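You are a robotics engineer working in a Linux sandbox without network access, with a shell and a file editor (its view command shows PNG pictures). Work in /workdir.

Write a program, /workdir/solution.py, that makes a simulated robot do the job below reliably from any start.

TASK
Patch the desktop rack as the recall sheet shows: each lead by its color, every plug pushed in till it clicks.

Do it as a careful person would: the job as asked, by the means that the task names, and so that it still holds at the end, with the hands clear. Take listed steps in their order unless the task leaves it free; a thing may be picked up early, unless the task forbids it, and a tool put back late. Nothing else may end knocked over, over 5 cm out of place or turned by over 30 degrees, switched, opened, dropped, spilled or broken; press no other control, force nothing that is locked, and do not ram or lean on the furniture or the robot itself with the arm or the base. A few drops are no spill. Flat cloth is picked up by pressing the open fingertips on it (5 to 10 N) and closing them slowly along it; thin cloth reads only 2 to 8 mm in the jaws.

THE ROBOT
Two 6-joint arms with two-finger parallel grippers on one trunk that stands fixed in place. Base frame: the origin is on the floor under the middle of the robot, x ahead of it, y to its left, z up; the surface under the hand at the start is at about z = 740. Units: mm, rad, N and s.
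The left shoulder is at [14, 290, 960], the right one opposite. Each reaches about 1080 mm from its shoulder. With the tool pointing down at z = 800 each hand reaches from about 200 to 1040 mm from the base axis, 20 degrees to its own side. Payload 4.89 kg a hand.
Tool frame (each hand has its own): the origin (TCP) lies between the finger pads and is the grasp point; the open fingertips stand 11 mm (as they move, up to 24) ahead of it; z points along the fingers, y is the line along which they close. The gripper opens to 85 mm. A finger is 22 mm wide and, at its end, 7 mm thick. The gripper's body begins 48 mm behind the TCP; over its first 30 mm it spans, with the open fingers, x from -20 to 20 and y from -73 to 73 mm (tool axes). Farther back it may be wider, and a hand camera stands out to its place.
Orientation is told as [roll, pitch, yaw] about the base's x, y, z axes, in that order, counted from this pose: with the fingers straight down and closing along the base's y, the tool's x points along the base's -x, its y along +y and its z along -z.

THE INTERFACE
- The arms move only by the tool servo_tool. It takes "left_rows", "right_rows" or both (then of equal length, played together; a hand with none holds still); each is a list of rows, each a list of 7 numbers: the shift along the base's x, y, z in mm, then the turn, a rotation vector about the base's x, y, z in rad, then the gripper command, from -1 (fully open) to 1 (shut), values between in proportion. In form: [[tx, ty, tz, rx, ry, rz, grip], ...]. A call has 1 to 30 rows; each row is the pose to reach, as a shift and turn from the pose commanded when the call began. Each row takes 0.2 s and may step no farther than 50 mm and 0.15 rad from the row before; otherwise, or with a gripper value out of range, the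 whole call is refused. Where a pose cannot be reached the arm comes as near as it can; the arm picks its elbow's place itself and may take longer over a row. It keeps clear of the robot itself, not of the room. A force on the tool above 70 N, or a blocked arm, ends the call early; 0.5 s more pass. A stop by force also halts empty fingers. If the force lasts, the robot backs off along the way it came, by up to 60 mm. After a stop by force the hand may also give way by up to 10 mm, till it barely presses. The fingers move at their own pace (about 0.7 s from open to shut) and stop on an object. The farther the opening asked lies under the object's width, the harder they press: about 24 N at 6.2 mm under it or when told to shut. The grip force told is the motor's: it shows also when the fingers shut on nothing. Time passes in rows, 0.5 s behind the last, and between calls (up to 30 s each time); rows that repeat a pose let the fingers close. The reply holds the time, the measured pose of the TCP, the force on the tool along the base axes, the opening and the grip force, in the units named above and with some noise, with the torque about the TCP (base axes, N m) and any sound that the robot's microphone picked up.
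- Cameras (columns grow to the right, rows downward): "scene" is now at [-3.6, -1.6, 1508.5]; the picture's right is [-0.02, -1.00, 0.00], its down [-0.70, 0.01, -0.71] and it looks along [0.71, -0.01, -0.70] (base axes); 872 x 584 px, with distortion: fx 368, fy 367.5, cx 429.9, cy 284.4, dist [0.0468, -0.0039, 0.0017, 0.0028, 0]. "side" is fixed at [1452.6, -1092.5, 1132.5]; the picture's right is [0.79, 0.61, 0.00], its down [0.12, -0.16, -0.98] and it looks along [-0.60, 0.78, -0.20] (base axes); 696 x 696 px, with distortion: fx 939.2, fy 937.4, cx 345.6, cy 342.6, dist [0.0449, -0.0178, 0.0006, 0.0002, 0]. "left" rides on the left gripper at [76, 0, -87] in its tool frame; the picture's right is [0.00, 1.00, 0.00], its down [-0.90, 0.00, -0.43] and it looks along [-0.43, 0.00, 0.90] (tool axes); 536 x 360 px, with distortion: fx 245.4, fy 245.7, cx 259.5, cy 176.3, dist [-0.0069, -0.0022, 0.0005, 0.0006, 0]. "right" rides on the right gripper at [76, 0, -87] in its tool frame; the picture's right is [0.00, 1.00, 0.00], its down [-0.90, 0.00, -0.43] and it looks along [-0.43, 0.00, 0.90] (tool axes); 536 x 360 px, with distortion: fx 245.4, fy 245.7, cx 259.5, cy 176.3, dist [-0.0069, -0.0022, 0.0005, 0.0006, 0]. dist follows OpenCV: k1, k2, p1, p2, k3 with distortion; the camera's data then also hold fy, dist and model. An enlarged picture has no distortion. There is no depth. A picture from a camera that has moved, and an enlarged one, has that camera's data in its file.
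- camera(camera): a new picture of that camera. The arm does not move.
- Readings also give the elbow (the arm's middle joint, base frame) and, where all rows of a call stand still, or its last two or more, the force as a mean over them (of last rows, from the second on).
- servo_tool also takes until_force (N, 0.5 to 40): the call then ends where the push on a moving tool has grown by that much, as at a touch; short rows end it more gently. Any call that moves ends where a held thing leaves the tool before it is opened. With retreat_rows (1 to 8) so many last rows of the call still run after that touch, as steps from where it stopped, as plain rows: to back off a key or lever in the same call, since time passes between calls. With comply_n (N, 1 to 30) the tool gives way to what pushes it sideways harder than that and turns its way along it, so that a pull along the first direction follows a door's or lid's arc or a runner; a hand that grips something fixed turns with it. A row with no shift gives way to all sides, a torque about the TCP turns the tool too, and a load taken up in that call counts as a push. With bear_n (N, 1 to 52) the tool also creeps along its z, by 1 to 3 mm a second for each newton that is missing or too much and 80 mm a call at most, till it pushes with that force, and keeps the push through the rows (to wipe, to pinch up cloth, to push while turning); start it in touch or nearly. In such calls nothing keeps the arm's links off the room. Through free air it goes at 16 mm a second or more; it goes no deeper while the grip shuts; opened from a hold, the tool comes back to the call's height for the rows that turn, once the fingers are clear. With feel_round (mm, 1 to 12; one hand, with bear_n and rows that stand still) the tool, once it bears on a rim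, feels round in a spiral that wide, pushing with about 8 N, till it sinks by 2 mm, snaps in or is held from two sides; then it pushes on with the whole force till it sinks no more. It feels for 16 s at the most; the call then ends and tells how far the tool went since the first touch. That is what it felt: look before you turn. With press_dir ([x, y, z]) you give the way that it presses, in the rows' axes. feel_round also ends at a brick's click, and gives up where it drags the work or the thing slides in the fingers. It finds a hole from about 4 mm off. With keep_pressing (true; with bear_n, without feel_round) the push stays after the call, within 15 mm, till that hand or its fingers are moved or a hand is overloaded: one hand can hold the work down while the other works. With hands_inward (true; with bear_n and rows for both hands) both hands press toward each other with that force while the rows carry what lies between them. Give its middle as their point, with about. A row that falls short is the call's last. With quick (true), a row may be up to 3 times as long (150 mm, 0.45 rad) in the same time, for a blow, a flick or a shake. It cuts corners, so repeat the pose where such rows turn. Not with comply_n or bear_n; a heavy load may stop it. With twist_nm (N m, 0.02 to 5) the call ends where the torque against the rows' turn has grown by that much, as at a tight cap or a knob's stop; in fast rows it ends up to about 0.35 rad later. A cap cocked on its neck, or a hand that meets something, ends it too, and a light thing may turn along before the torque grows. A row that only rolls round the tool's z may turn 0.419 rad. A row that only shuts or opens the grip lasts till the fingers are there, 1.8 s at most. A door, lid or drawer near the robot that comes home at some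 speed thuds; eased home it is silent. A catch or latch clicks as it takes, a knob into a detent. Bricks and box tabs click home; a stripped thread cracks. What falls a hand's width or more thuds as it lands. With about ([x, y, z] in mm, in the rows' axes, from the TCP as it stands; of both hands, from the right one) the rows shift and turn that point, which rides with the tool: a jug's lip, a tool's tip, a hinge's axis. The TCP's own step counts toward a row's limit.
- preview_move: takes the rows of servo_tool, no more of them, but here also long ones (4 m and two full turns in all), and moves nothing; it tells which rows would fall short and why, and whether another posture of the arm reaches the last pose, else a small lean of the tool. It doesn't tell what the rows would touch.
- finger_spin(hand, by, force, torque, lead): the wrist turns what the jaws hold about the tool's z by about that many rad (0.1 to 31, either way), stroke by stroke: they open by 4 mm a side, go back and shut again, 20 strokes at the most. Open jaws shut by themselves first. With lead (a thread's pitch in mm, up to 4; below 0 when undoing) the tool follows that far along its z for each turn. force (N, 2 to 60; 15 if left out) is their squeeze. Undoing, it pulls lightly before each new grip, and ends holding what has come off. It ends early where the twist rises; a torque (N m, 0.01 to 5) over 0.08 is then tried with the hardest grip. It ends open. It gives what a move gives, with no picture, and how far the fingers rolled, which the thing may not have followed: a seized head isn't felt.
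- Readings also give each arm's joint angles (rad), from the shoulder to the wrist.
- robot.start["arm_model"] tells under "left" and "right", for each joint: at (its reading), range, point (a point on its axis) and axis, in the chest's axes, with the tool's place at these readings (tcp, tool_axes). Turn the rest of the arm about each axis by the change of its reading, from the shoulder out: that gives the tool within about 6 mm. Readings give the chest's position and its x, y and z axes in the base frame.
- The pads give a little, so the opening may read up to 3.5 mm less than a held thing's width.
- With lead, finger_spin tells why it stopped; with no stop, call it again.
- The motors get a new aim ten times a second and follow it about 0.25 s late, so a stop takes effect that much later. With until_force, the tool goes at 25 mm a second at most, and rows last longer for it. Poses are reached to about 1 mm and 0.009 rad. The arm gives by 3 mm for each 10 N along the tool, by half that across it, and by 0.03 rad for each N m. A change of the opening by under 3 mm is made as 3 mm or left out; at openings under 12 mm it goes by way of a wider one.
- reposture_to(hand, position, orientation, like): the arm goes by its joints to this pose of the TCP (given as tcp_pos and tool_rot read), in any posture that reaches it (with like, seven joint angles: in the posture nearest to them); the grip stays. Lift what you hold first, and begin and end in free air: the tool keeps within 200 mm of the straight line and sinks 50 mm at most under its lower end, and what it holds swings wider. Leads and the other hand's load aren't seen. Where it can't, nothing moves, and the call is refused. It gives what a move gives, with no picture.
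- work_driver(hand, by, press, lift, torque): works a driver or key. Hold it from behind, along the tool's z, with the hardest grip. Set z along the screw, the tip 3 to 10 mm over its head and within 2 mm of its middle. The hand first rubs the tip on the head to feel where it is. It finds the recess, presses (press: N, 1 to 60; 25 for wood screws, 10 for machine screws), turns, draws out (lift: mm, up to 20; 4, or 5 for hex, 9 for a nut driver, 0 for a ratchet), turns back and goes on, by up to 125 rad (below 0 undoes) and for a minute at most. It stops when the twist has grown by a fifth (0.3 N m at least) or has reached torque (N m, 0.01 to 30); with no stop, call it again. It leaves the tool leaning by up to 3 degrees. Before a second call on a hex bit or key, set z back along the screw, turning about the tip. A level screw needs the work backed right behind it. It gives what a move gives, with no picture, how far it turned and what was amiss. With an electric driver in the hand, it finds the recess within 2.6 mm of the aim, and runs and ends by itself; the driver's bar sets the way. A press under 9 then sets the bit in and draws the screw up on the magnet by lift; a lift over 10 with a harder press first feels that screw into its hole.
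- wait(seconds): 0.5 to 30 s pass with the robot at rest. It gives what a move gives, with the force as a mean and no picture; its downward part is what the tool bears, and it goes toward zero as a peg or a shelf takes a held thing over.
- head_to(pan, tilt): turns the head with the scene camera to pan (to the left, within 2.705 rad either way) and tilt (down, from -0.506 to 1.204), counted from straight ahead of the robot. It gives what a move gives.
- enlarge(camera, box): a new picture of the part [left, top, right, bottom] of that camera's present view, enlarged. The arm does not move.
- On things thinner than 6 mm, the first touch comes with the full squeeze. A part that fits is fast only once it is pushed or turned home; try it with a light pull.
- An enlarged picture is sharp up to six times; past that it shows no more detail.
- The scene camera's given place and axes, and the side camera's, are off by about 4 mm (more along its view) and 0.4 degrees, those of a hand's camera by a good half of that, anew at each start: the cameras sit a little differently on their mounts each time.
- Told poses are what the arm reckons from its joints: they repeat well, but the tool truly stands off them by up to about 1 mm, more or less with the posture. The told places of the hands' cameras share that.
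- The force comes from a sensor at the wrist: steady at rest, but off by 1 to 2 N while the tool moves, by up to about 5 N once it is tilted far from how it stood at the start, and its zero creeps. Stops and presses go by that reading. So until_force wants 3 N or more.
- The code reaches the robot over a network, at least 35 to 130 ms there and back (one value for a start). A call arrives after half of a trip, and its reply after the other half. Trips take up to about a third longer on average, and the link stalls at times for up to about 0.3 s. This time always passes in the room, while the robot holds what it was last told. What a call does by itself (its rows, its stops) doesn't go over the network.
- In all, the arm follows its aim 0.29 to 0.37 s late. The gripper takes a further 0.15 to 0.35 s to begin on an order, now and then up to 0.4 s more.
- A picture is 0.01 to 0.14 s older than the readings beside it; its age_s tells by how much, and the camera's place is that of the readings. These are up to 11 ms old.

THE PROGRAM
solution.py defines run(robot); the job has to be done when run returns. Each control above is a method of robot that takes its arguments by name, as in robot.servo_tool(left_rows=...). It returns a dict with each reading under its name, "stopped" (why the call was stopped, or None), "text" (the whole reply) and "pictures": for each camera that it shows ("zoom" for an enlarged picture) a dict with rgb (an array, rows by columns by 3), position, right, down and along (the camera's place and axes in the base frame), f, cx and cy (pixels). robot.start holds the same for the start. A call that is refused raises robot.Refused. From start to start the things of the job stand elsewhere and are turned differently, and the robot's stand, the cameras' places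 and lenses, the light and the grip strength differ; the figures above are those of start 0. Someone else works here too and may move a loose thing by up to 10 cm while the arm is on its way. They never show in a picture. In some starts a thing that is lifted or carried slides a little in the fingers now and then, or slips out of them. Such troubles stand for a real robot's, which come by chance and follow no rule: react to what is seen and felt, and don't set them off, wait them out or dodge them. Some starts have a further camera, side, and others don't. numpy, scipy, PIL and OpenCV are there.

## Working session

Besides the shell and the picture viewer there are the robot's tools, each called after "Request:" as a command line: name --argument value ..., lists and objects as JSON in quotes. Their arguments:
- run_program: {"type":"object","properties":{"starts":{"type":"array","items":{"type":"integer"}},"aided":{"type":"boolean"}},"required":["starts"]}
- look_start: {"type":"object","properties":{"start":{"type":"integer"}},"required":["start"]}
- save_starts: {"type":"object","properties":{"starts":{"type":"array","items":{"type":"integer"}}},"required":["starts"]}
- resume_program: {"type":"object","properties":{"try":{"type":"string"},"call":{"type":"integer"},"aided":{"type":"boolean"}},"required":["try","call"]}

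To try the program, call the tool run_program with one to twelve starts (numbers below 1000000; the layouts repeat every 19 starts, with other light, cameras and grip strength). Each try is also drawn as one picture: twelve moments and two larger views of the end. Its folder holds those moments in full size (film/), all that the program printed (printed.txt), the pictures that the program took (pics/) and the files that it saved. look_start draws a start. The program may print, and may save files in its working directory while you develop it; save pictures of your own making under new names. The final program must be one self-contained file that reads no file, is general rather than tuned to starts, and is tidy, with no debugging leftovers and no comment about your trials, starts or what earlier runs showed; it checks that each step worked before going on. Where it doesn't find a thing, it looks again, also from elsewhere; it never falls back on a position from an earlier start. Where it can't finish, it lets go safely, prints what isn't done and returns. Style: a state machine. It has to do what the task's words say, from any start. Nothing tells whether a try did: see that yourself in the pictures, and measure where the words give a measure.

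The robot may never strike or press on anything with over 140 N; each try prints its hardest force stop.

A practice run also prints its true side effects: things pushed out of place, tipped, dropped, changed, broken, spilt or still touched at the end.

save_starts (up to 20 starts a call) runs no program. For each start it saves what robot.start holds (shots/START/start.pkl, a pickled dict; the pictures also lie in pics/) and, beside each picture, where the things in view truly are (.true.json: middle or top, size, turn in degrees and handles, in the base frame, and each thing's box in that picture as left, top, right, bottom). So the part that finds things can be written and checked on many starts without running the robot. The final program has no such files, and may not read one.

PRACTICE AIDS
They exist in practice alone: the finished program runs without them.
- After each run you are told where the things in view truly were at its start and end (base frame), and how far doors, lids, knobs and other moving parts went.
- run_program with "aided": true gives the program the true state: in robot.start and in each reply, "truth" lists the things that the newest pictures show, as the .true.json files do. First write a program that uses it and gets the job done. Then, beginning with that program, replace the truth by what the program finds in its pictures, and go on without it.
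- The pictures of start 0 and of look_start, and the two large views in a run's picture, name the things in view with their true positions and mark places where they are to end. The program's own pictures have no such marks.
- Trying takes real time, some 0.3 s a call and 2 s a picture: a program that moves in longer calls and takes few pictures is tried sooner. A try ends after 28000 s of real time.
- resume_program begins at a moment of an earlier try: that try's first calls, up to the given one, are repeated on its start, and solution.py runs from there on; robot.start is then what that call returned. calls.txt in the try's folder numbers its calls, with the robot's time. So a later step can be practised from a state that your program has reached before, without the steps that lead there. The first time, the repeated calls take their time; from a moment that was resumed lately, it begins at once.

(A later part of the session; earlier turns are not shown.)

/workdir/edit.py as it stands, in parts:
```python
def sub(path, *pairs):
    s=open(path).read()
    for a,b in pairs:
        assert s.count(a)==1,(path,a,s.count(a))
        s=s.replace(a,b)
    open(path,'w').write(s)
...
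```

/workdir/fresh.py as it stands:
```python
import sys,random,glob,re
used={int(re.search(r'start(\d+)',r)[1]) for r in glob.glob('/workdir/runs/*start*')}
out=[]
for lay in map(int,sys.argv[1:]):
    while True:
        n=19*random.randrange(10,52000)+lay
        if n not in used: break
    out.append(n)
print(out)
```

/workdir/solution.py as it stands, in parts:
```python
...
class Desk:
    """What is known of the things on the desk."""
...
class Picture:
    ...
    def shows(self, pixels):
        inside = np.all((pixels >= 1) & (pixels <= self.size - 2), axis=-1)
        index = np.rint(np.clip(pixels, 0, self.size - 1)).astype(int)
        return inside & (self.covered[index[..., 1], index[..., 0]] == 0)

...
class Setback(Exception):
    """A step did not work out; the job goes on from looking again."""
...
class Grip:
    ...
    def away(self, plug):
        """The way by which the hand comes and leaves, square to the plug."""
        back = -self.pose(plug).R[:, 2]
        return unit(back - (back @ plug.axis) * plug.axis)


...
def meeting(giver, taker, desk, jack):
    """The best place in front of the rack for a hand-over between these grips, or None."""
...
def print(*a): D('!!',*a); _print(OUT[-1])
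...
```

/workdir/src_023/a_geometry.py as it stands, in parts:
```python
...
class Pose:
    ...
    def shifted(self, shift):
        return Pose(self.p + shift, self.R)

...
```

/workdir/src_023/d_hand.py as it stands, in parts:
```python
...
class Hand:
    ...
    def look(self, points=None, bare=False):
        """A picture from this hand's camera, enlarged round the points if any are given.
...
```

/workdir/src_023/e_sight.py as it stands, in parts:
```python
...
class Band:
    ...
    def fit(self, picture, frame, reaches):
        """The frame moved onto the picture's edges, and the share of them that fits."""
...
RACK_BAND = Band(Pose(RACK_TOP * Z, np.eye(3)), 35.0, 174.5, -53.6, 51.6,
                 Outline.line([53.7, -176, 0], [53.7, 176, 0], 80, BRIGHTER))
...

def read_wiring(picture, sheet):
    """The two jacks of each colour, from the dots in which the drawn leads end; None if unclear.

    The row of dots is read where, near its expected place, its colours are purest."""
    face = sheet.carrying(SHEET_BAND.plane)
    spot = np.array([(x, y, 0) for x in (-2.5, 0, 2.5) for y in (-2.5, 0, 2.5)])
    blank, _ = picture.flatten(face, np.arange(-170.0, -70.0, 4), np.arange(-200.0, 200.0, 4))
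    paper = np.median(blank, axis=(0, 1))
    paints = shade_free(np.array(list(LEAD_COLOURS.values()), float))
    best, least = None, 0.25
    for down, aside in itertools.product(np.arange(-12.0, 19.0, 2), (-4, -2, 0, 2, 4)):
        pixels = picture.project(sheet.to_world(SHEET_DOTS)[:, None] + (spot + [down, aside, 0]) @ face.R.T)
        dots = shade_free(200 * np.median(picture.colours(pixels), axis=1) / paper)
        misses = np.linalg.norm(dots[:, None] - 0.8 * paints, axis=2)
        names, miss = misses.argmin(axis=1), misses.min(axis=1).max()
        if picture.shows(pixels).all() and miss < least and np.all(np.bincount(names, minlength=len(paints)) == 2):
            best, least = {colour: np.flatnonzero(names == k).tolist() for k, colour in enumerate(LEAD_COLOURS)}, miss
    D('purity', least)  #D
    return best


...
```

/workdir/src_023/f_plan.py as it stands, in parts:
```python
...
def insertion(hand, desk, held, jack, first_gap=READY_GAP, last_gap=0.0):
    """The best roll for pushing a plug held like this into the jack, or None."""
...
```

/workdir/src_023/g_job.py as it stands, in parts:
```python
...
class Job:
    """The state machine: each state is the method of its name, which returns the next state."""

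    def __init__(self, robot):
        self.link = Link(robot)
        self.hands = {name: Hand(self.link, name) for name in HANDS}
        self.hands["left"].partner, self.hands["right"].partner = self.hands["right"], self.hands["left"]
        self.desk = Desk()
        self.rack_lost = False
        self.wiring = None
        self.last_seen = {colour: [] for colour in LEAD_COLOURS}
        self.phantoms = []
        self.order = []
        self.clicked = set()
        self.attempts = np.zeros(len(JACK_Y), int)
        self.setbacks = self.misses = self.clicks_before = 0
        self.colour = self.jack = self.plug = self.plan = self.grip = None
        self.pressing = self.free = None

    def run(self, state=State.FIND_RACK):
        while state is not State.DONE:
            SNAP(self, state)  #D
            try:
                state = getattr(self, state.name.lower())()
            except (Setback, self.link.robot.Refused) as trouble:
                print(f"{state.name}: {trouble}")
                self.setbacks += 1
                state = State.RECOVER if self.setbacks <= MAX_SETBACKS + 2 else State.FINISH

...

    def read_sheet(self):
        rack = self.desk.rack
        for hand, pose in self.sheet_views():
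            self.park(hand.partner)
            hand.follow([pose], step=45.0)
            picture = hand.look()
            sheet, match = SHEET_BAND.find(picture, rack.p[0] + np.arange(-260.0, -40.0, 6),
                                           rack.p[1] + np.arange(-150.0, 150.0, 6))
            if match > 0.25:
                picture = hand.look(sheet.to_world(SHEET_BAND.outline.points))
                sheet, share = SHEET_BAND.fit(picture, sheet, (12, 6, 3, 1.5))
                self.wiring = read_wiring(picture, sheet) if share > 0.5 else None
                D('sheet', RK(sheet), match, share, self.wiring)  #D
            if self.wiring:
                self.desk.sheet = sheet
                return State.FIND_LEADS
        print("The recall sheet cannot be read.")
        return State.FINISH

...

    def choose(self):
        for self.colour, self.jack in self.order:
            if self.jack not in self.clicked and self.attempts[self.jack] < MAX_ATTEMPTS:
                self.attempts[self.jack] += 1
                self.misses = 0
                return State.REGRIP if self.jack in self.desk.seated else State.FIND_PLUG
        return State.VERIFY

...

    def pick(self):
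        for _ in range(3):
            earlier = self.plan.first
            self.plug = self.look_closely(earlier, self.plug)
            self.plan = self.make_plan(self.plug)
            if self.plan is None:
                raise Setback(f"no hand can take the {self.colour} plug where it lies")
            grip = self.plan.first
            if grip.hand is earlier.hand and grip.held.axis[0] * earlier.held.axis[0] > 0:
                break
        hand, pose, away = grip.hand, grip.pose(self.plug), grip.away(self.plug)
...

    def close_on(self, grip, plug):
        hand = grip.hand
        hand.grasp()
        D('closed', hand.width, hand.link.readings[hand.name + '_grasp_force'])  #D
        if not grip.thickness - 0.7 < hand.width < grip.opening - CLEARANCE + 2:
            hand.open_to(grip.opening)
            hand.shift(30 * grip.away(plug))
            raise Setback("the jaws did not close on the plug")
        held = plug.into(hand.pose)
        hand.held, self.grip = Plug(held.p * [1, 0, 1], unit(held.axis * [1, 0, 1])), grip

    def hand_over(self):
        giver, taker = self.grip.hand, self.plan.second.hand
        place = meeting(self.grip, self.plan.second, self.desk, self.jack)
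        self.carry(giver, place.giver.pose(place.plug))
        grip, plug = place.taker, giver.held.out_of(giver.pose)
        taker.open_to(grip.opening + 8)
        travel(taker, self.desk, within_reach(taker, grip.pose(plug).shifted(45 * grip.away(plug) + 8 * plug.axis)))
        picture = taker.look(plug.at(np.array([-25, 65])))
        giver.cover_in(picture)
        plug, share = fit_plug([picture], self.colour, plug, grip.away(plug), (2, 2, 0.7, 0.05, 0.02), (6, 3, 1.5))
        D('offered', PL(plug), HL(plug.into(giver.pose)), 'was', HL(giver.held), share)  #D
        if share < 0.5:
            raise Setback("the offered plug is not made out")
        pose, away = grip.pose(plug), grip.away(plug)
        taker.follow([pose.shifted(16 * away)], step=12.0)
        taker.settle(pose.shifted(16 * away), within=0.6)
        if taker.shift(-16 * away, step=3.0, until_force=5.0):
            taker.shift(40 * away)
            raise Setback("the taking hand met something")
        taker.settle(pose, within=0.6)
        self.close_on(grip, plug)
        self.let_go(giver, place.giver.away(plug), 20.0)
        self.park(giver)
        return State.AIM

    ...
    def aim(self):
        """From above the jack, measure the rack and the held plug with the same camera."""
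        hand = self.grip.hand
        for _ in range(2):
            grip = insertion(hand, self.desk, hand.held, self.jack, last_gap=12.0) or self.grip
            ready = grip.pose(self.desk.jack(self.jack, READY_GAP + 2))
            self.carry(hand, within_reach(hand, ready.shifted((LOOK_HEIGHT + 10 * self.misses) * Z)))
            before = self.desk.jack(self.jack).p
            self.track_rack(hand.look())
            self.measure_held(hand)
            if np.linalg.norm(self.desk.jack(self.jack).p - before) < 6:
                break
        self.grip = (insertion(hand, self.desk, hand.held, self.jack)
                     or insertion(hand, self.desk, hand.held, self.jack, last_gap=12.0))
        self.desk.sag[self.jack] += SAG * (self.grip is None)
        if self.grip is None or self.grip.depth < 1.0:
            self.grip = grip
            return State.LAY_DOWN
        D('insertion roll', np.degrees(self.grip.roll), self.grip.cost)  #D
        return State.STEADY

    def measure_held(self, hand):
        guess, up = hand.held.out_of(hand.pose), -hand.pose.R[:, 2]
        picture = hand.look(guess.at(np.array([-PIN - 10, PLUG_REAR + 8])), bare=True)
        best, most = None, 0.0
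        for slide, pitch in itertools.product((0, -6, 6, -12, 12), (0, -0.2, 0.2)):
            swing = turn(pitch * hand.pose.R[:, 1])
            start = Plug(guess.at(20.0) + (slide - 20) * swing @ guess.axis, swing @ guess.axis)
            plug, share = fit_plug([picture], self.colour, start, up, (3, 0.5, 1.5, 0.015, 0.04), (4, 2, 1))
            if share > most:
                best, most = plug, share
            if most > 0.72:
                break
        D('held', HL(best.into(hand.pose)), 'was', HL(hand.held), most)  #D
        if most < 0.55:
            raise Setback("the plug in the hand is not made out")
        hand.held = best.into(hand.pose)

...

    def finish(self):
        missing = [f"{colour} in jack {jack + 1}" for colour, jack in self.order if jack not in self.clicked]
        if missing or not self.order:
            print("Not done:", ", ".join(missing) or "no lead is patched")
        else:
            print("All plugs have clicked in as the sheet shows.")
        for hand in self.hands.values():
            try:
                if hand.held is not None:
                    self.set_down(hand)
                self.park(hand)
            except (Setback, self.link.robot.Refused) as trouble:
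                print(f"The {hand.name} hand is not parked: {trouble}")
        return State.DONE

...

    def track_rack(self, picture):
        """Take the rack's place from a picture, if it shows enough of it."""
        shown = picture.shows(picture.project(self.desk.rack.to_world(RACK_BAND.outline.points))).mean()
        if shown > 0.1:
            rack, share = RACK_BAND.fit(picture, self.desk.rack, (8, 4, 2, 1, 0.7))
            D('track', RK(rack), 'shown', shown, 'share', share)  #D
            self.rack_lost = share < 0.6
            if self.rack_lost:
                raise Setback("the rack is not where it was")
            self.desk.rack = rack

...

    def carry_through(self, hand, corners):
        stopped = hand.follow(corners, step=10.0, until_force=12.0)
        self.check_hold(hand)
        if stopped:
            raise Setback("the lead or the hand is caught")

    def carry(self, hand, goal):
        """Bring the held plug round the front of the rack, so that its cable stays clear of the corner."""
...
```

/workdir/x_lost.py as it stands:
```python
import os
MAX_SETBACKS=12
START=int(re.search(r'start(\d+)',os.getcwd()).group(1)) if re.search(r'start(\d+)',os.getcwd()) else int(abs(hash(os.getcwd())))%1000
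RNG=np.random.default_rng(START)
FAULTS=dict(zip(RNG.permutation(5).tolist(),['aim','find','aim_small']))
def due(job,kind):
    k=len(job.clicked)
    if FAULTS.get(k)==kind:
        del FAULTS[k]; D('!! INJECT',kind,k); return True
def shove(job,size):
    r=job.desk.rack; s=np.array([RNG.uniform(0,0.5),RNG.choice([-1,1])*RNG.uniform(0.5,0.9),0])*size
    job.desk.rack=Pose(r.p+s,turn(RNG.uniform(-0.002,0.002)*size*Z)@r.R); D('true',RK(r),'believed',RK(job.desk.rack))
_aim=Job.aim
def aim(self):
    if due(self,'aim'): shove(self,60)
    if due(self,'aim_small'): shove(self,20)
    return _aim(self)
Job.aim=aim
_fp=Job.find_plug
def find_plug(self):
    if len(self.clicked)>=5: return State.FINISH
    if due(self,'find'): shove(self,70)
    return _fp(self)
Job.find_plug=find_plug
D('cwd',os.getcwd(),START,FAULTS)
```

```bash
cd /workdir && python3 - <<'EOF'
from edit import sub
sub('src/e_sight.py',('''def read_wiring(picture, sheet):''','''def rack_near(picture, guess, slides):
    """The rack as the picture shows it near a guess, and the share of its edges that fits.

    Its long edges fit as well when it has slid along them, so after a poor fit these `slides` are tried too."""
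    rack, share = RACK_BAND.fit(picture, guess, (8, 4, 2, 1, 0.7))
    slid = [RACK_BAND.fit(picture, rack.shifted(slide * rack.R[:, 1]), (8, 3, 1, 0.7))
            for slide in slides if share < 0.85]
    return max([(rack, share)] + [fit for fit in slid if fit[1] > share + 0.06], key=lambda fit: fit[1])


def read_wiring(picture, sheet):'''))
sub('src/g_job.py',('''    def track_rack(self, picture):''','''    def track_rack(self, picture, slides=()):'''),
('''            rack, share = RACK_BAND.fit(picture, self.desk.rack, (8, 4, 2, 1, 0.7))
''','''            rack, share = rack_near(picture, self.desk.rack, slides)
'''),
('''        for _ in range(2):
            grip = insertion(hand, self.desk, hand.held, self.jack, last_gap=12.0) or self.grip''','''        for _ in range(3):
            grip = insertion(hand, self.desk, hand.held, self.jack, last_gap=12.0) or self.grip'''),
('''            self.track_rack(hand.look())
''','''            self.track_rack(hand.look(), slides=range(-105, 106, 14))
'''))
EOF
python3 - <<'EOF'
import re
s=open('/workdir/x_lost.py').read()
s=s.replace("['aim','find','aim_small']","['aim','aim_y','aim_small','aim_pitch']")
s=s.replace("    return _aim(self)","""    if due(self,'aim_y'): self.desk.rack=self.desk.rack.shifted(RNG.choice([-1,1])*RNG.uniform(10,50)*Y)
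    if due(self,'aim_pitch'): self.desk.rack=self.desk.rack.shifted(RNG.choice([-35,35])*Y)
    return _aim(self)""")
open('/workdir/x_lost.py','w').write(s)
EOF
python3 build.py x_lost.py && python3 fresh.py 2 4 9 16; cat src/f_plan.py
```

```text
1923 lines
[454805, 388801, 942979, 189940]
# ---------------------------------------------------------------- choosing grips

READY_GAP = 34.5
LOOK_HEIGHT = 56.0
CLEARANCE = 7.5
PIN_GRIP, REAR_GRIP = -15.0, 46.0
PRESS_X = 29.0
SAG = np.radians(5.0)


@dataclass
class Grip:
    """How a hand takes a plug: where it comes to lie in the tool, and the hand's roll about it."""
    hand: Hand
    held: Plug
    roll: float
    cost: float

    @property
    def along(self):
        """Where on the plug's axis the middle of the fingers is."""
        return -self.held.p[0] / self.held.axis[0]

    @property
    def depth(self):
        """How far the fingertips reach past the plug's axis, at their best corner."""
        return fingertip_z(2 * BARREL_R) - self.held.at(self.along)[2] + 6 * abs(self.held.axis[2])

    @property
    def thickness(self):
        return 2 * (BARREL_R if 0 < self.along < PLUG_REAR else PIN_R)

    @property
    def opening(self):
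        return round(2 * (BARREL_R if self.along > 0 else PIN_R) + CLEARANCE)

    def pose(self, plug):
        return holding_pose(plug, self.held, self.roll)

    def away(self, plug):
        """The way by which the hand comes and leaves, square to the plug."""
        back = -self.pose(plug).R[:, 2]
        return unit(back - (back @ plug.axis) * plug.axis)


def held_at(along, tilt, depth, flipped=False):
    """A plug gripped `along` its axis and `depth` above the fingertips; the hand tilts toward its tip."""
    axis = turn(tilt * Y) @ -X
    if flipped:
        axis = axis * [-1, 1, 1]
    return Plug((fingertip_z(2 * BARREL_R) - depth) * Z - along * axis, axis)


def strain(hand, desk, pose, width):
    """0 for a pose with room and reach to spare, more as they get scarce, infinite without them."""
    reach, twist, spheres, radii = hand.arm.posture(pose)
    shares = [(reach - hand.arm.SPARE_REACH) / 25, (hand.arm.MAX_TWIST - abs(twist)) / 0.2]
    if min(shares) >= 0:
        points = pose.to_world(gripper_points(round(width)))
        shares += [(desk.rack_distance(points).min() - 1) / 5, (desk.seated_distance(points) - 1) / 4,
                   (desk.sheet_distance(points).min() - 10) / 20,
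                   ((desk.sheet_distance(spheres) - radii).min() - 8) / 25]
    return np.inf if min(shares) < 0 else 2 * sum(max(0.0, 1 - share) ** 2 for share in shares)


def cheapest(options):
    return min((option for option in options if option and option.cost < np.inf),
               key=lambda option: option.cost, default=None)


def insertion(hand, desk, held, jack, first_gap=READY_GAP, last_gap=0.0):
    """The best roll for pushing a plug held like this into the jack, or None."""
    def rolled(roll):
        ready, home = (holding_pose(desk.jack(jack, gap), held, roll) for gap in (first_gap, last_gap))
        cost = (roll / 0.45) ** 2 + strain(hand, desk, ready, 13)
        return Grip(hand, held, roll, cost if cost == np.inf else cost + strain(hand, desk, home, 20))

    return cheapest(rolled(-hand.side * roll) for roll in np.radians([0, 8, 12, 15, 18, 21, 24, 27, 33, 39]))


def pick_up(hand, desk, plug, along, tilt, flipped=False):
    """The best roll for taking a lying plug at that place and tilt, or None.

    Next to a tray's rim the hand may stand a little aside."""
    def rolled(roll, aside):
        depth = BARREL_R - 0.5 - 9 * abs(np.sin(tilt)) - 15 * abs(np.sin(roll))
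        held = held_at(along, tilt, depth, flipped)
        grip = Grip(hand, Plug(held.p + aside * Y, held.axis), roll, 0.0)
        pose = grip.pose(plug)
        on_rim = np.clip(1 - desk.rim_distance(pose.to_world(footprint(grip.opening))) / 1.5, 0, 2)
        grip.cost = ((tilt / 0.25) ** 2 + (roll / 0.14) ** 2 + abs(aside) / 4 + 4 * on_rim ** 2 + 5 * failures
                     + strain(hand, desk, pose, grip.opening))
        return grip

    middle = plug.at(along)
    failures = sum(np.linalg.norm((middle - place)[:2]) < 8 for place in desk.failed_grips)
    asides = (0, -1.8, 1.8) if desk.rim_distance(middle[None]) < 24 else (0,)
    return cheapest(rolled(roll, aside) for roll in np.radians([0, 5, -5, 9, -9, 12, -12, 15, -15, 18, -18])
                    for aside in asides)


BARREL_GRIPS = list(itertools.product((18.0, 22.0, 25.0, 28.0, 31.0), np.radians([0, 5, 9, 13, 16])))


def rear_cost(along):
    return ((along - 22) / 9) ** 2


def direct_grip(hand, desk, plug, jack):
    """The best grip with which this hand both takes the plug and pushes it in, or None.

    It should still reach the jack when the cable has turned the plug in the jaws by the sag expected."""
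    options, sag = [], desk.sag[jack]
    for along, tilt in BARREL_GRIPS:
        push = insertion(hand, desk, held_at(along, tilt, 4.5), jack)
        grip = push and pick_up(hand, desk, plug, along, tilt)
        if grip:
            sagged = insertion(hand, desk, held_at(along, tilt - sag, 6.5), jack) if sag else push
            grip.cost += rear_cost(along) + (max(push.cost, sagged.cost) if sagged else push.cost + 4 * sag / SAG)
            options.append(grip)
    return cheapest(options)


def taking_over(hand, desk, jack):
    """The best grip for pushing into the jack, for a hand that is handed the plug, or None."""
    options = []
    for along, tilt in BARREL_GRIPS:
        push = insertion(hand, desk, held_at(along, tilt, 6.5), jack)
        if push:
            push.cost += rear_cost(along) + (tilt / 0.3) ** 2
            options.append(push)
    return cheapest(options)


def from_behind(hands, desk, jack):
    """The best grip behind the barrel, where the fingers cannot slide, on a plug that stands in the jack; or None."""
    options = []
    for hand, tilt in itertools.product(hands.values(), np.radians([0, 7, 14, 20, 26])):
        push = insertion(hand, desk, held_at(REAR_GRIP, tilt, 6.5), jack, first_gap=18.0)
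        if push:
            push.cost += (tilt / 0.3) ** 2
            options.append(push)
    return cheapest(options)


@dataclass
class Press:
    """The pose in which a hand's shut fingers rest on the rack's top."""
    pose: Pose
    cost: float


def holding_down(grip, desk, jack):
    """How the other hand best holds the rack down while this grip pushes into the jack, or None."""
    hand, options = grip.hand.partner, []
    pushing = [Body(grip.hand, grip.pose(desk.jack(jack, gap)).shifted(up * Z), 20)
               for gap, up in ((0, 0), (READY_GAP, 0), (10, 40))]
    places = np.unique(np.clip(JACK_Y[jack] + hand.side * np.arange(110.0, 260.0, 30), -166, 166))
    for y, roll, tilt in itertools.product(places, np.radians([0, 12, 24, 34]), np.radians([0, 12, 24])):
        R = desk.rack.R @ turn(-hand.side * roll * X) @ turn(-tilt * Y) @ DOWN
        corner = FINGER_THICK * np.sin(roll) + FINGER_HALF * np.sin(tilt)
        pose = Pose(desk.rack.to_world([PRESS_X, y, RACK_TOP + corner]) - fingertip_z(0) * R[:, 2], R)
        cost = abs(y - JACK_Y[jack]) / 100 + (roll / 0.4) ** 2 + (tilt / 0.3) ** 2
        options.append(Press(pose, cost + strain(hand, desk, pose.shifted(15 * Z), 0)))
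    best = None
    for option in sorted(options, key=lambda option: option.cost):
        if option.cost < (best.cost if best else np.inf):
            apart = min(Body(hand, option.pose, 0).distance(body) for body in pushing)
            option.cost += 4 * max(0, 1 - (apart - 15) / 35) ** 2 if apart > 15 else np.inf
            best = cheapest([best, option])
    return best


@dataclass
class Meeting:
    """Where one hand, holding the pin, hands the plug to the other."""
    plug: Plug
    giver: Grip
    taker: Grip
    cost: float


def meeting(giver, taker, desk, jack):
    """The best place in front of the rack for a hand-over between these grips, or None."""
    options = []
    for y, gap, roll in itertools.product(np.arange(-180.0, 181.0, 30), (40.0, 25.0), np.radians([40, 52])):
        plug = Plug(desk.rack.to_world([RACK_FRONT + gap, y, JACK_HEIGHT + 70]), desk.rack.R[:, 0])
        grips = [Grip(grip.hand, grip.held, -grip.hand.side * roll, 0.0) for grip in (giver, taker)]
        cost = sum(strain(grip.hand, desk, grip.pose(plug), 26) for grip in grips)
        options.append(Meeting(plug, *grips, cost + ((y - JACK_Y[jack]) / 200) ** 2 + (40 - gap) / 40 + roll / 4))
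    return cheapest(options)


@dataclass
class Plan:
    """The first grip on a lying plug, and the other hand's grip if it is to be handed over."""
    first: Grip
    second: Grip
    cost: float


def plan_for(hands, desk, plug, jack):
    """The best way to bring a lying plug into its jack, or None."""
    options = []
    for hand in hands.values():
        grip = direct_grip(hand, desk, plug, jack)
        options.append(grip and Plan(grip, None, grip.cost))
    if cheapest(options) is None or cheapest(options).cost > 4:
        for hand in hands.values():
            first = cheapest(pick_up(hand, desk, plug, PIN_GRIP, tilt) for tilt in np.radians([0, 6, 12, 18, 24, 30]))
            second = first and taking_over(hand.partner, desk, jack)
            place = second and meeting(first, second, desk, jack)
            options.append(place and Plan(first, second, first.cost + second.cost + place.cost + 3))
    return cheapest(options)


def any_grip(hands, desk, plug):
    """The best grip for merely moving a lying plug, or None."""
    tilts = np.radians([0, 10, -10, 20, -20, 28, -28, 36, -36])
    choices = itertools.product(hands.values(), (12.0, 22.0, 30.0, PIN_GRIP, REAR_GRIP), tilts, (False, True))
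    return cheapest(pick_up(hand, desk, plug, along, tilt, flipped) for hand, along, tilt, flipped in choices)


def resting_place(hands, hand, desk, jack, mate, loose):
    """Where to lay the held plug down so that it stays and can be taken well, or None.

    Beside the rack is best, clear of the `loose` plugs and pointing the way that the stiff cable turns it.
    `mate` is the jack that holds the lead's other end, if one does."""
    here = desk.rack.to_local(hand.held.out_of(hand.pose).p)[1]
    anchor = here if mate is None else JACK_Y[mate]
    options = []
    for x, y, part in itertools.product((30, 70, 110, 135), np.arange(-340.0, 341.0, 20), (1.0, 0.5, 0.0)):
        yaw = part * np.arctan2((anchor - y) / 2, 230 - x)
        plug = Plug(desk.rack.to_world([x, y, LYING_Z - DESK_Z]), turn(yaw * Z) @ desk.rack.R[:, 0])
        spine = plug.at(np.arange(-PIN, PLUG_REAR, 10.0))
        if (mate is None or abs(y - anchor) < CABLE_REACH) and desk.rack_distance(spine).min() > 15:
            shares = [desk.rim_distance(spine) / 22, desk.seated_distance(spine) / 70]
            shares += [segment_distance(spine, other.at(-PIN), other.at(170.0)).min() / 30 for other in loose]
            crowding = sum(max(0.0, 1 - share) for share in shares) + 0.5 * (abs(y) < RACK_END)
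            cost = abs(y - here) / 100 + 1 - part + 8 * crowding
            options.append((cost + strain(hand, desk, holding_pose(plug, hand.held, 0.0), 22), plug))
    for cost, plug in sorted(options, key=lambda option: option[0])[:12]:
        if cost < np.inf and plan_for(hands, desk, plug, jack):
            return plug
    return None
```

Request:
run_program --starts '[454805,388801,942979,189940]' --aided true

```text
start 454805: the program ran to its end; ended at 577 s after 209 calls; force stops 0; side effects: none; picture: runs/025_start454805/film.png
truly, at the start (base frame, mm): red lead middle [824.0, -195.0, 748.0]; red plug middle [700.0, -221.0, 751.0], turned 93.0 degrees; red plug middle [698.0, -181.0, 751.0], turned 93.0 degrees; yellow lead middle [828.0, -271.0, 748.0]; yellow plug middle [704.0, -297.0, 751.0], turned 93.0 degrees; yellow plug middle [702.0, -257.0, 751.0], turned 93.0 degrees; green lead middle [832.0, -347.0, 748.0]; green plug middle [708.0, -373.0, 751.0], turned 93.0 degrees; green plug middle [706.0, -333.0, 751.0], turned 93.0 degrees; white lead middle [824.0, 325.0, 748.0]; white plug middle [699.0, 305.0, 751.0], turned 90.0 degrees; white plug middle [699.0, 345.0, 751.0], turned 90.0 degrees; blue lead middle [824.0, 425.0, 748.0]; blue plug middle [699.0, 405.0, 751.0], turned 90.0 degrees; blue plug middle [699.0, 445.0, 751.0], turned 90.0 degrees; lead tray middle [785.0, 375.0, 745.0], turned 90.0 degrees
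truly, at the end (base frame, mm): red lead middle [859.0, -65.0, 767.0]; red plug middle [755.0, 3.0, 784.0], turned 90.0 degrees; red plug middle [756.0, -102.0, 784.0], turned 91.0 degrees; yellow lead middle [878.0, -123.0, 760.0]; yellow plug middle [768.0, -232.0, 751.0], turned 126.0 degrees; yellow plug middle [756.0, -67.0, 784.0], turned 90.0 degrees; green lead middle [832.0, -347.0, 748.0]; green plug middle [708.0, -373.0, 751.0], turned 93.0 degrees; green plug middle [706.0, -333.0, 751.0], turned 93.0 degrees; white lead middle [864.0, 133.0, 766.0]; white plug middle [755.0, 178.0, 784.0], turned 90.0 degrees; white plug middle [755.0, 73.0, 784.0], turned 90.0 degrees; blue lead middle [824.0, 425.0, 748.0]; blue plug middle [699.0, 405.0, 751.0], turned 90.0 degrees; blue plug middle [699.0, 445.0, 751.0], turned 90.0 degrees; teal t-shirt middle [560.0, 640.0, 767.0], its own corners (two of the hem, then the upper outer ends) [[537.0, 691.0, 748.0], [566.0, 636.0, 747.0], [498.0, 608.0, 746.0], [675.0, 684.0, 746.0]], the middle of its top edge [595.0, 595.0, 747.0], 22% lying open
[32 t127 p9] !! AIM: the rack is not where it was
[208 t571 p34] !! Not done: yellow in jack 5, blue in jack 10, blue in jack 7, green in jack 3, green in jack 8
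calls 209 pics 35 real s 580

start 388801: the program ran to its end; ended at 590 s after 236 calls; force stops 0; side effects: none; picture: runs/025_start388801/film.png
truly, at the start (base frame, mm): red lead middle [980.0, -143.0, 748.0]; red plug middle [855.0, -163.0, 751.0], turned 90.0 degrees; red plug middle [855.0, -123.0, 751.0], turned 90.0 degrees; yellow lead middle [981.0, -219.0, 748.0]; yellow plug middle [856.0, -239.0, 751.0], turned 90.0 degrees; yellow plug middle [855.0, -199.0, 751.0], turned 90.0 degrees; green lead middle [981.0, -295.0, 748.0]; green plug middle [856.0, -315.0, 751.0], turned 90.0 degrees; green plug middle [856.0, -275.0, 751.0], turned 90.0 degrees; white lead middle [974.0, 375.0, 748.0]; white plug middle [849.0, 355.0, 751.0], turned 90.0 degrees; white plug middle [849.0, 395.0, 751.0], turned 90.0 degrees; blue lead middle [974.0, 475.0, 748.0]; blue plug middle [849.0, 455.0, 751.0], turned 90.0 degrees; blue plug middle [849.0, 495.0, 751.0], turned 90.0 degrees; recall sheet middle [675.0, 100.0, 873.0], turned 90.0 degrees
truly, at the end (base frame, mm): red lead middle [1011.0, -8.0, 763.0]; red plug middle [901.0, 47.0, 784.0], turned 89.0 degrees; red plug middle [901.0, -57.0, 784.0], turned 90.0 degrees; yellow lead middle [1031.0, -57.0, 759.0]; yellow plug middle [930.0, -161.0, 752.0], turned 127.0 degrees; yellow plug middle [901.0, -22.0, 784.0], turned 90.0 degrees; green lead middle [981.0, -295.0, 748.0]; green plug middle [856.0, -315.0, 751.0], turned 90.0 degrees; green plug middle [856.0, -275.0, 751.0], turned 90.0 degrees; white lead middle [1011.0, 174.0, 766.0]; white plug middle [901.0, 222.0, 784.0], turned 90.0 degrees; white plug middle [901.0, 118.0, 784.0], turned 90.0 degrees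; blue lead middle [974.0, 475.0, 748.0]; blue plug middle [849.0, 455.0, 751.0], turned 90.0 degrees; blue plug middle [849.0, 495.0, 751.0], turned 90.0 degrees; teal t-shirt middle [710.0, 690.0, 767.0], its own corners (two of the hem, then the upper outer ends) [[687.0, 741.0, 748.0], [716.0, 686.0, 747.0], [648.0, 658.0, 746.0], [825.0, 734.0, 746.0]], the middle of its top edge [745.0, 645.0, 747.0], 22% lying open
[235 t582 p35] !! Not done: yellow in jack 5, blue in jack 10, blue in jack 7, green in jack 3, green in jack 8
calls 236 pics 36 real s 559

start 942979: the program ran to its end; ended at 562 s after 195 calls; force stops 0; side effects: none; picture: runs/025_start942979/film.png
truly, at the start (base frame, mm): red lead middle [871.0, -311.0, 748.0]; red plug middle [745.0, -326.0, 751.0], turned 88.0 degrees; red plug middle [747.0, -286.0, 751.0], turned 88.0 degrees; yellow lead middle [868.0, -387.0, 748.0]; yellow plug middle [742.0, -402.0, 751.0], turned 88.0 degrees; yellow plug middle [744.0, -362.0, 751.0], turned 88.0 degrees; green lead middle [865.0, -463.0, 748.0]; green plug middle [739.0, -478.0, 751.0], turned 88.0 degrees; green plug middle [741.0, -438.0, 751.0], turned 88.0 degrees; white lead middle [874.0, 225.0, 748.0]; white plug middle [749.0, 205.0, 751.0], turned 90.0 degrees; white plug middle [749.0, 245.0, 751.0], turned 90.0 degrees; blue lead middle [874.0, 325.0, 748.0]; blue plug middle [749.0, 305.0, 751.0], turned 90.0 degrees; blue plug middle [749.0, 345.0, 751.0], turned 90.0 degrees; recall sheet middle [575.0, -50.0, 873.0], turned 90.0 degrees
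truly, at the end (base frame, mm): red lead middle [910.0, -163.0, 766.0]; red plug middle [801.0, -103.0, 784.0], turned 90.0 degrees; red plug middle [801.0, -207.0, 784.0], turned 90.0 degrees; yellow lead middle [922.0, -228.0, 759.0]; yellow plug middle [811.0, -335.0, 751.0], turned 126.0 degrees; yellow plug middle [801.0, -173.0, 784.0], turned 90.0 degrees; green lead middle [865.0, -463.0, 748.0]; green plug middle [739.0, -478.0, 751.0], turned 88.0 degrees; green plug middle [741.0, -438.0, 751.0], turned 88.0 degrees; white lead middle [910.0, 26.0, 765.0]; white plug middle [801.0, 72.0, 784.0], turned 90.0 degrees; white plug middle [801.0, -32.0, 784.0], turned 90.0 degrees; blue lead middle [873.0, 319.0, 748.0]; blue plug middle [748.0, 298.0, 751.0], turned 90.0 degrees; blue plug middle [748.0, 338.0, 751.0], turned 90.0 degrees; teal t-shirt middle [610.0, 540.0, 767.0], its own corners (two of the hem, then the upper outer ends) [[587.0, 591.0, 748.0], [616.0, 536.0, 747.0], [548.0, 508.0, 746.0], [725.0, 584.0, 746.0]], the middle of its top edge [645.0, 495.0, 747.0], 22% lying open
[104 t317 p21] !! AIM: the rack is not where it was
[194 t556 p34] !! Not done: yellow in jack 5, blue in jack 10, blue in jack 7, green in jack 3, green in jack 8
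calls 195 pics 35 real s 536

start 189940: the program ran to its end; ended at 592 s after 202 calls; force stops 0; side effects: none; picture: runs/025_start189940/film.png
truly, at the start (base frame, mm): red lead middle [863.0, -210.0, 748.0]; red plug middle [738.0, -229.0, 751.0], turned 90.0 degrees; red plug middle [738.0, -189.0, 751.0], turned 90.0 degrees; yellow lead middle [862.0, -286.0, 748.0]; yellow plug middle [737.0, -305.0, 751.0], turned 90.0 degrees; yellow plug middle [737.0, -265.0, 751.0], turned 90.0 degrees; green lead middle [862.0, -362.0, 748.0]; green plug middle [737.0, -381.0, 751.0], turned 90.0 degrees; green plug middle [737.0, -341.0, 751.0], turned 90.0 degrees; white lead middle [874.0, 325.0, 748.0]; white plug middle [749.0, 305.0, 751.0], turned 90.0 degrees; white plug middle [749.0, 345.0, 751.0], turned 90.0 degrees; blue lead middle [874.0, 425.0, 748.0]; blue plug middle [749.0, 405.0, 751.0], turned 90.0 degrees; blue plug middle [749.0, 445.0, 751.0], turned 90.0 degrees; recall sheet middle [575.0, 50.0, 873.0], turned 90.0 degrees
truly, at the end (base frame, mm): red lead middle [912.0, -55.0, 765.0]; red plug middle [800.0, -2.0, 784.0], turned 90.0 degrees; red plug middle [801.0, -107.0, 784.0], turned 91.0 degrees; yellow lead middle [921.0, -119.0, 759.0]; yellow plug middle [812.0, -226.0, 752.0], turned 127.0 degrees; yellow plug middle [801.0, -72.0, 784.0], turned 90.0 degrees; green lead middle [861.0, -362.0, 748.0]; green plug middle [736.0, -380.0, 751.0], turned 89.0 degrees; green plug middle [737.0, -340.0, 751.0], turned 89.0 degrees; white lead middle [910.0, 126.0, 766.0]; white plug middle [801.0, 173.0, 784.0], turned 90.0 degrees; white plug middle [800.0, 68.0, 784.0], turned 91.0 degrees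; blue lead middle [874.0, 425.0, 748.0]; blue plug middle [749.0, 405.0, 751.0], turned 90.0 degrees; blue plug middle [749.0, 445.0, 751.0], turned 90.0 degrees; teal t-shirt middle [610.0, 640.0, 767.0], its own corners (two of the hem, then the upper outer ends) [[587.0, 691.0, 748.0], [616.0, 636.0, 747.0], [548.0, 608.0, 746.0], [725.0, 684.0, 746.0]], the middle of its top edge [645.0, 595.0, 747.0], 22% lying open
[28 t124 p9] !! AIM: the rack is not where it was
[201 t586 p34] !! Not done: yellow in jack 5, blue in jack 10, blue in jack 7, green in jack 3, green in jack 8
calls 202 pics 35 real s 594
```

```bash
cd /workdir && python3 - <<'EOF'
from edit import sub
sub('src/g_job.py',
('''        self.desk = Desk()
        self.rack_lost = False
''','''        self.troubles = (Setback, robot.Refused, ValueError)
        self.desk = Desk()
        self.rack_lost = False
'''),
('''            except (Setback, self.link.robot.Refused) as trouble:
                print(f"{state.name}: {trouble}")''','''            except self.troubles as trouble:
                print(f"{state.name}: {trouble}")'''),
('''            except (Setback, self.link.robot.Refused) as trouble:
                print(f"The {hand.name} hand''','''            except self.troubles as trouble:
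                print(f"The {hand.name} hand'''),
('''        place = meeting(self.grip, self.plan.second, self.desk, self.jack)
        self.carry(giver''','''        place = meeting(self.grip, self.plan.second, self.desk, self.jack)
        if place is None:
            raise Setback("there is no room for a hand-over")
        self.carry(giver'''))
EOF
python3 build.py --final && python3 lint.py; grep -nE '#D|\bD\(|SNAP|TEST_|debug|pickle|open\(|truth|start [0-9]|layout' solution.py; sed -n 1,30p solution.py
```

```text
1814 lines
once []
undefined set()
"""Patch a desktop rack as its recall sheet shows.

Lengths are in mm, angles in rad and forces in N, all in the robot's base frame.
"""
import itertools
import re
from dataclasses import dataclass, field, replace
from enum import Enum, auto
from functools import lru_cache

import cv2
import numpy as np
from scipy import ndimage
from scipy.optimize import least_squares
from scipy.spatial import cKDTree
from scipy.spatial.distance import cdist
from scipy.spatial.transform import Rotation

# ---------------------------------------------------------------- shapes of the things

DESK_Z = 740.0

# Rack frame: origin under its middle, x out of the jack face, y along the row of jacks.
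RACK_FRONT, RACK_END, RACK_TOP, KNOB_TOP = 55.0, 180.0, 81.0, 93.0
JACK_HEIGHT = 44.0
JACK_Y = -157.5 + 35.0 * np.arange(10)

# Plug frame: origin where the pin leaves the barrel, the axis runs back toward the cable.
PIN, PIN_R = 29.6, 3.1
BARREL, BARREL_R = 32.7, 6.2
```

```bash
cd /workdir && python3 - <<'EOF'
from edit import sub
def doc(sig,text): return (f"    def {sig}:\n", f'    def {sig}:\n        """{text}"""\n')
sub('src/g_job.py',
('''    """The state machine: each state is the method of its name, which returns the next state."""
''','''    """The state machine: each state is the method of its name, which returns the next state.

    FIND_RACK, READ_SHEET and FIND_LEADS come first. Then each plug goes through CHOOSE, FIND_PLUG, PICK,
    HAND_OVER (where one hand cannot both take it and push it in), AIM, STEADY, INSERT, ADVANCE and PUSH.
    One that has not clicked gets a REGRIP, one that lies badly in the hand a LAY_DOWN, and a step that
    fails leads to RECOVER. VERIFY looks at every jack before FINISH takes the hands away."""
'''),
doc('read_sheet(self)','Read from the sheet which jacks each colour joins, trying one view after the other.'),
doc('choose(self)','Turn to the next jack in which no plug has clicked.'),
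doc('pick(self)','Look at the lying plug from close by, feel down to it, grip it and lift it.'),
doc('close_on(self, grip, plug)','Shut the jaws, and tell by their opening that the plug is between them.'),
doc('hand_over(self)','One hand offers the plug by its pin, and the other takes it by the barrel.'),
doc('measure_held(self, hand)','See how the plug lies in the jaws.'),
doc('finish(self)','Tell what is not done, put down what is still held and take both hands away.'),
doc('carry_through(self, hand, corners)','Move the held plug gently, stopping where the lead or the hand catches.'),
)
sub('src/a_geometry.py',('''"""Patch a desktop rack as its recall sheet shows.

Lengths''','''"""Patch a desktop rack as its recall sheet shows.

The hands' cameras find the rack, the sheet and the plugs. One hand pushes each plug in till it clicks,
while the other holds the rack down. The state machine is the class Job at the end of the file.
Lengths'''))
EOF
python3 build.py --final && python3 lint.py && cp -r src src_026 && cp solution.py keep_026_final.py && md5sum solution.py && python3 fresh.py 0 2 4 6 7 8 11 12 13 15 17 18
```

```text
1829 lines
once []
undefined set()
6a5cf0c5467f499b77c569bc24a3f57f  solution.py
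[837311, 832639, 922245, 887686, 244480, 271138, 213647, 270059, 215169, 57965, 421817, 452788]
```

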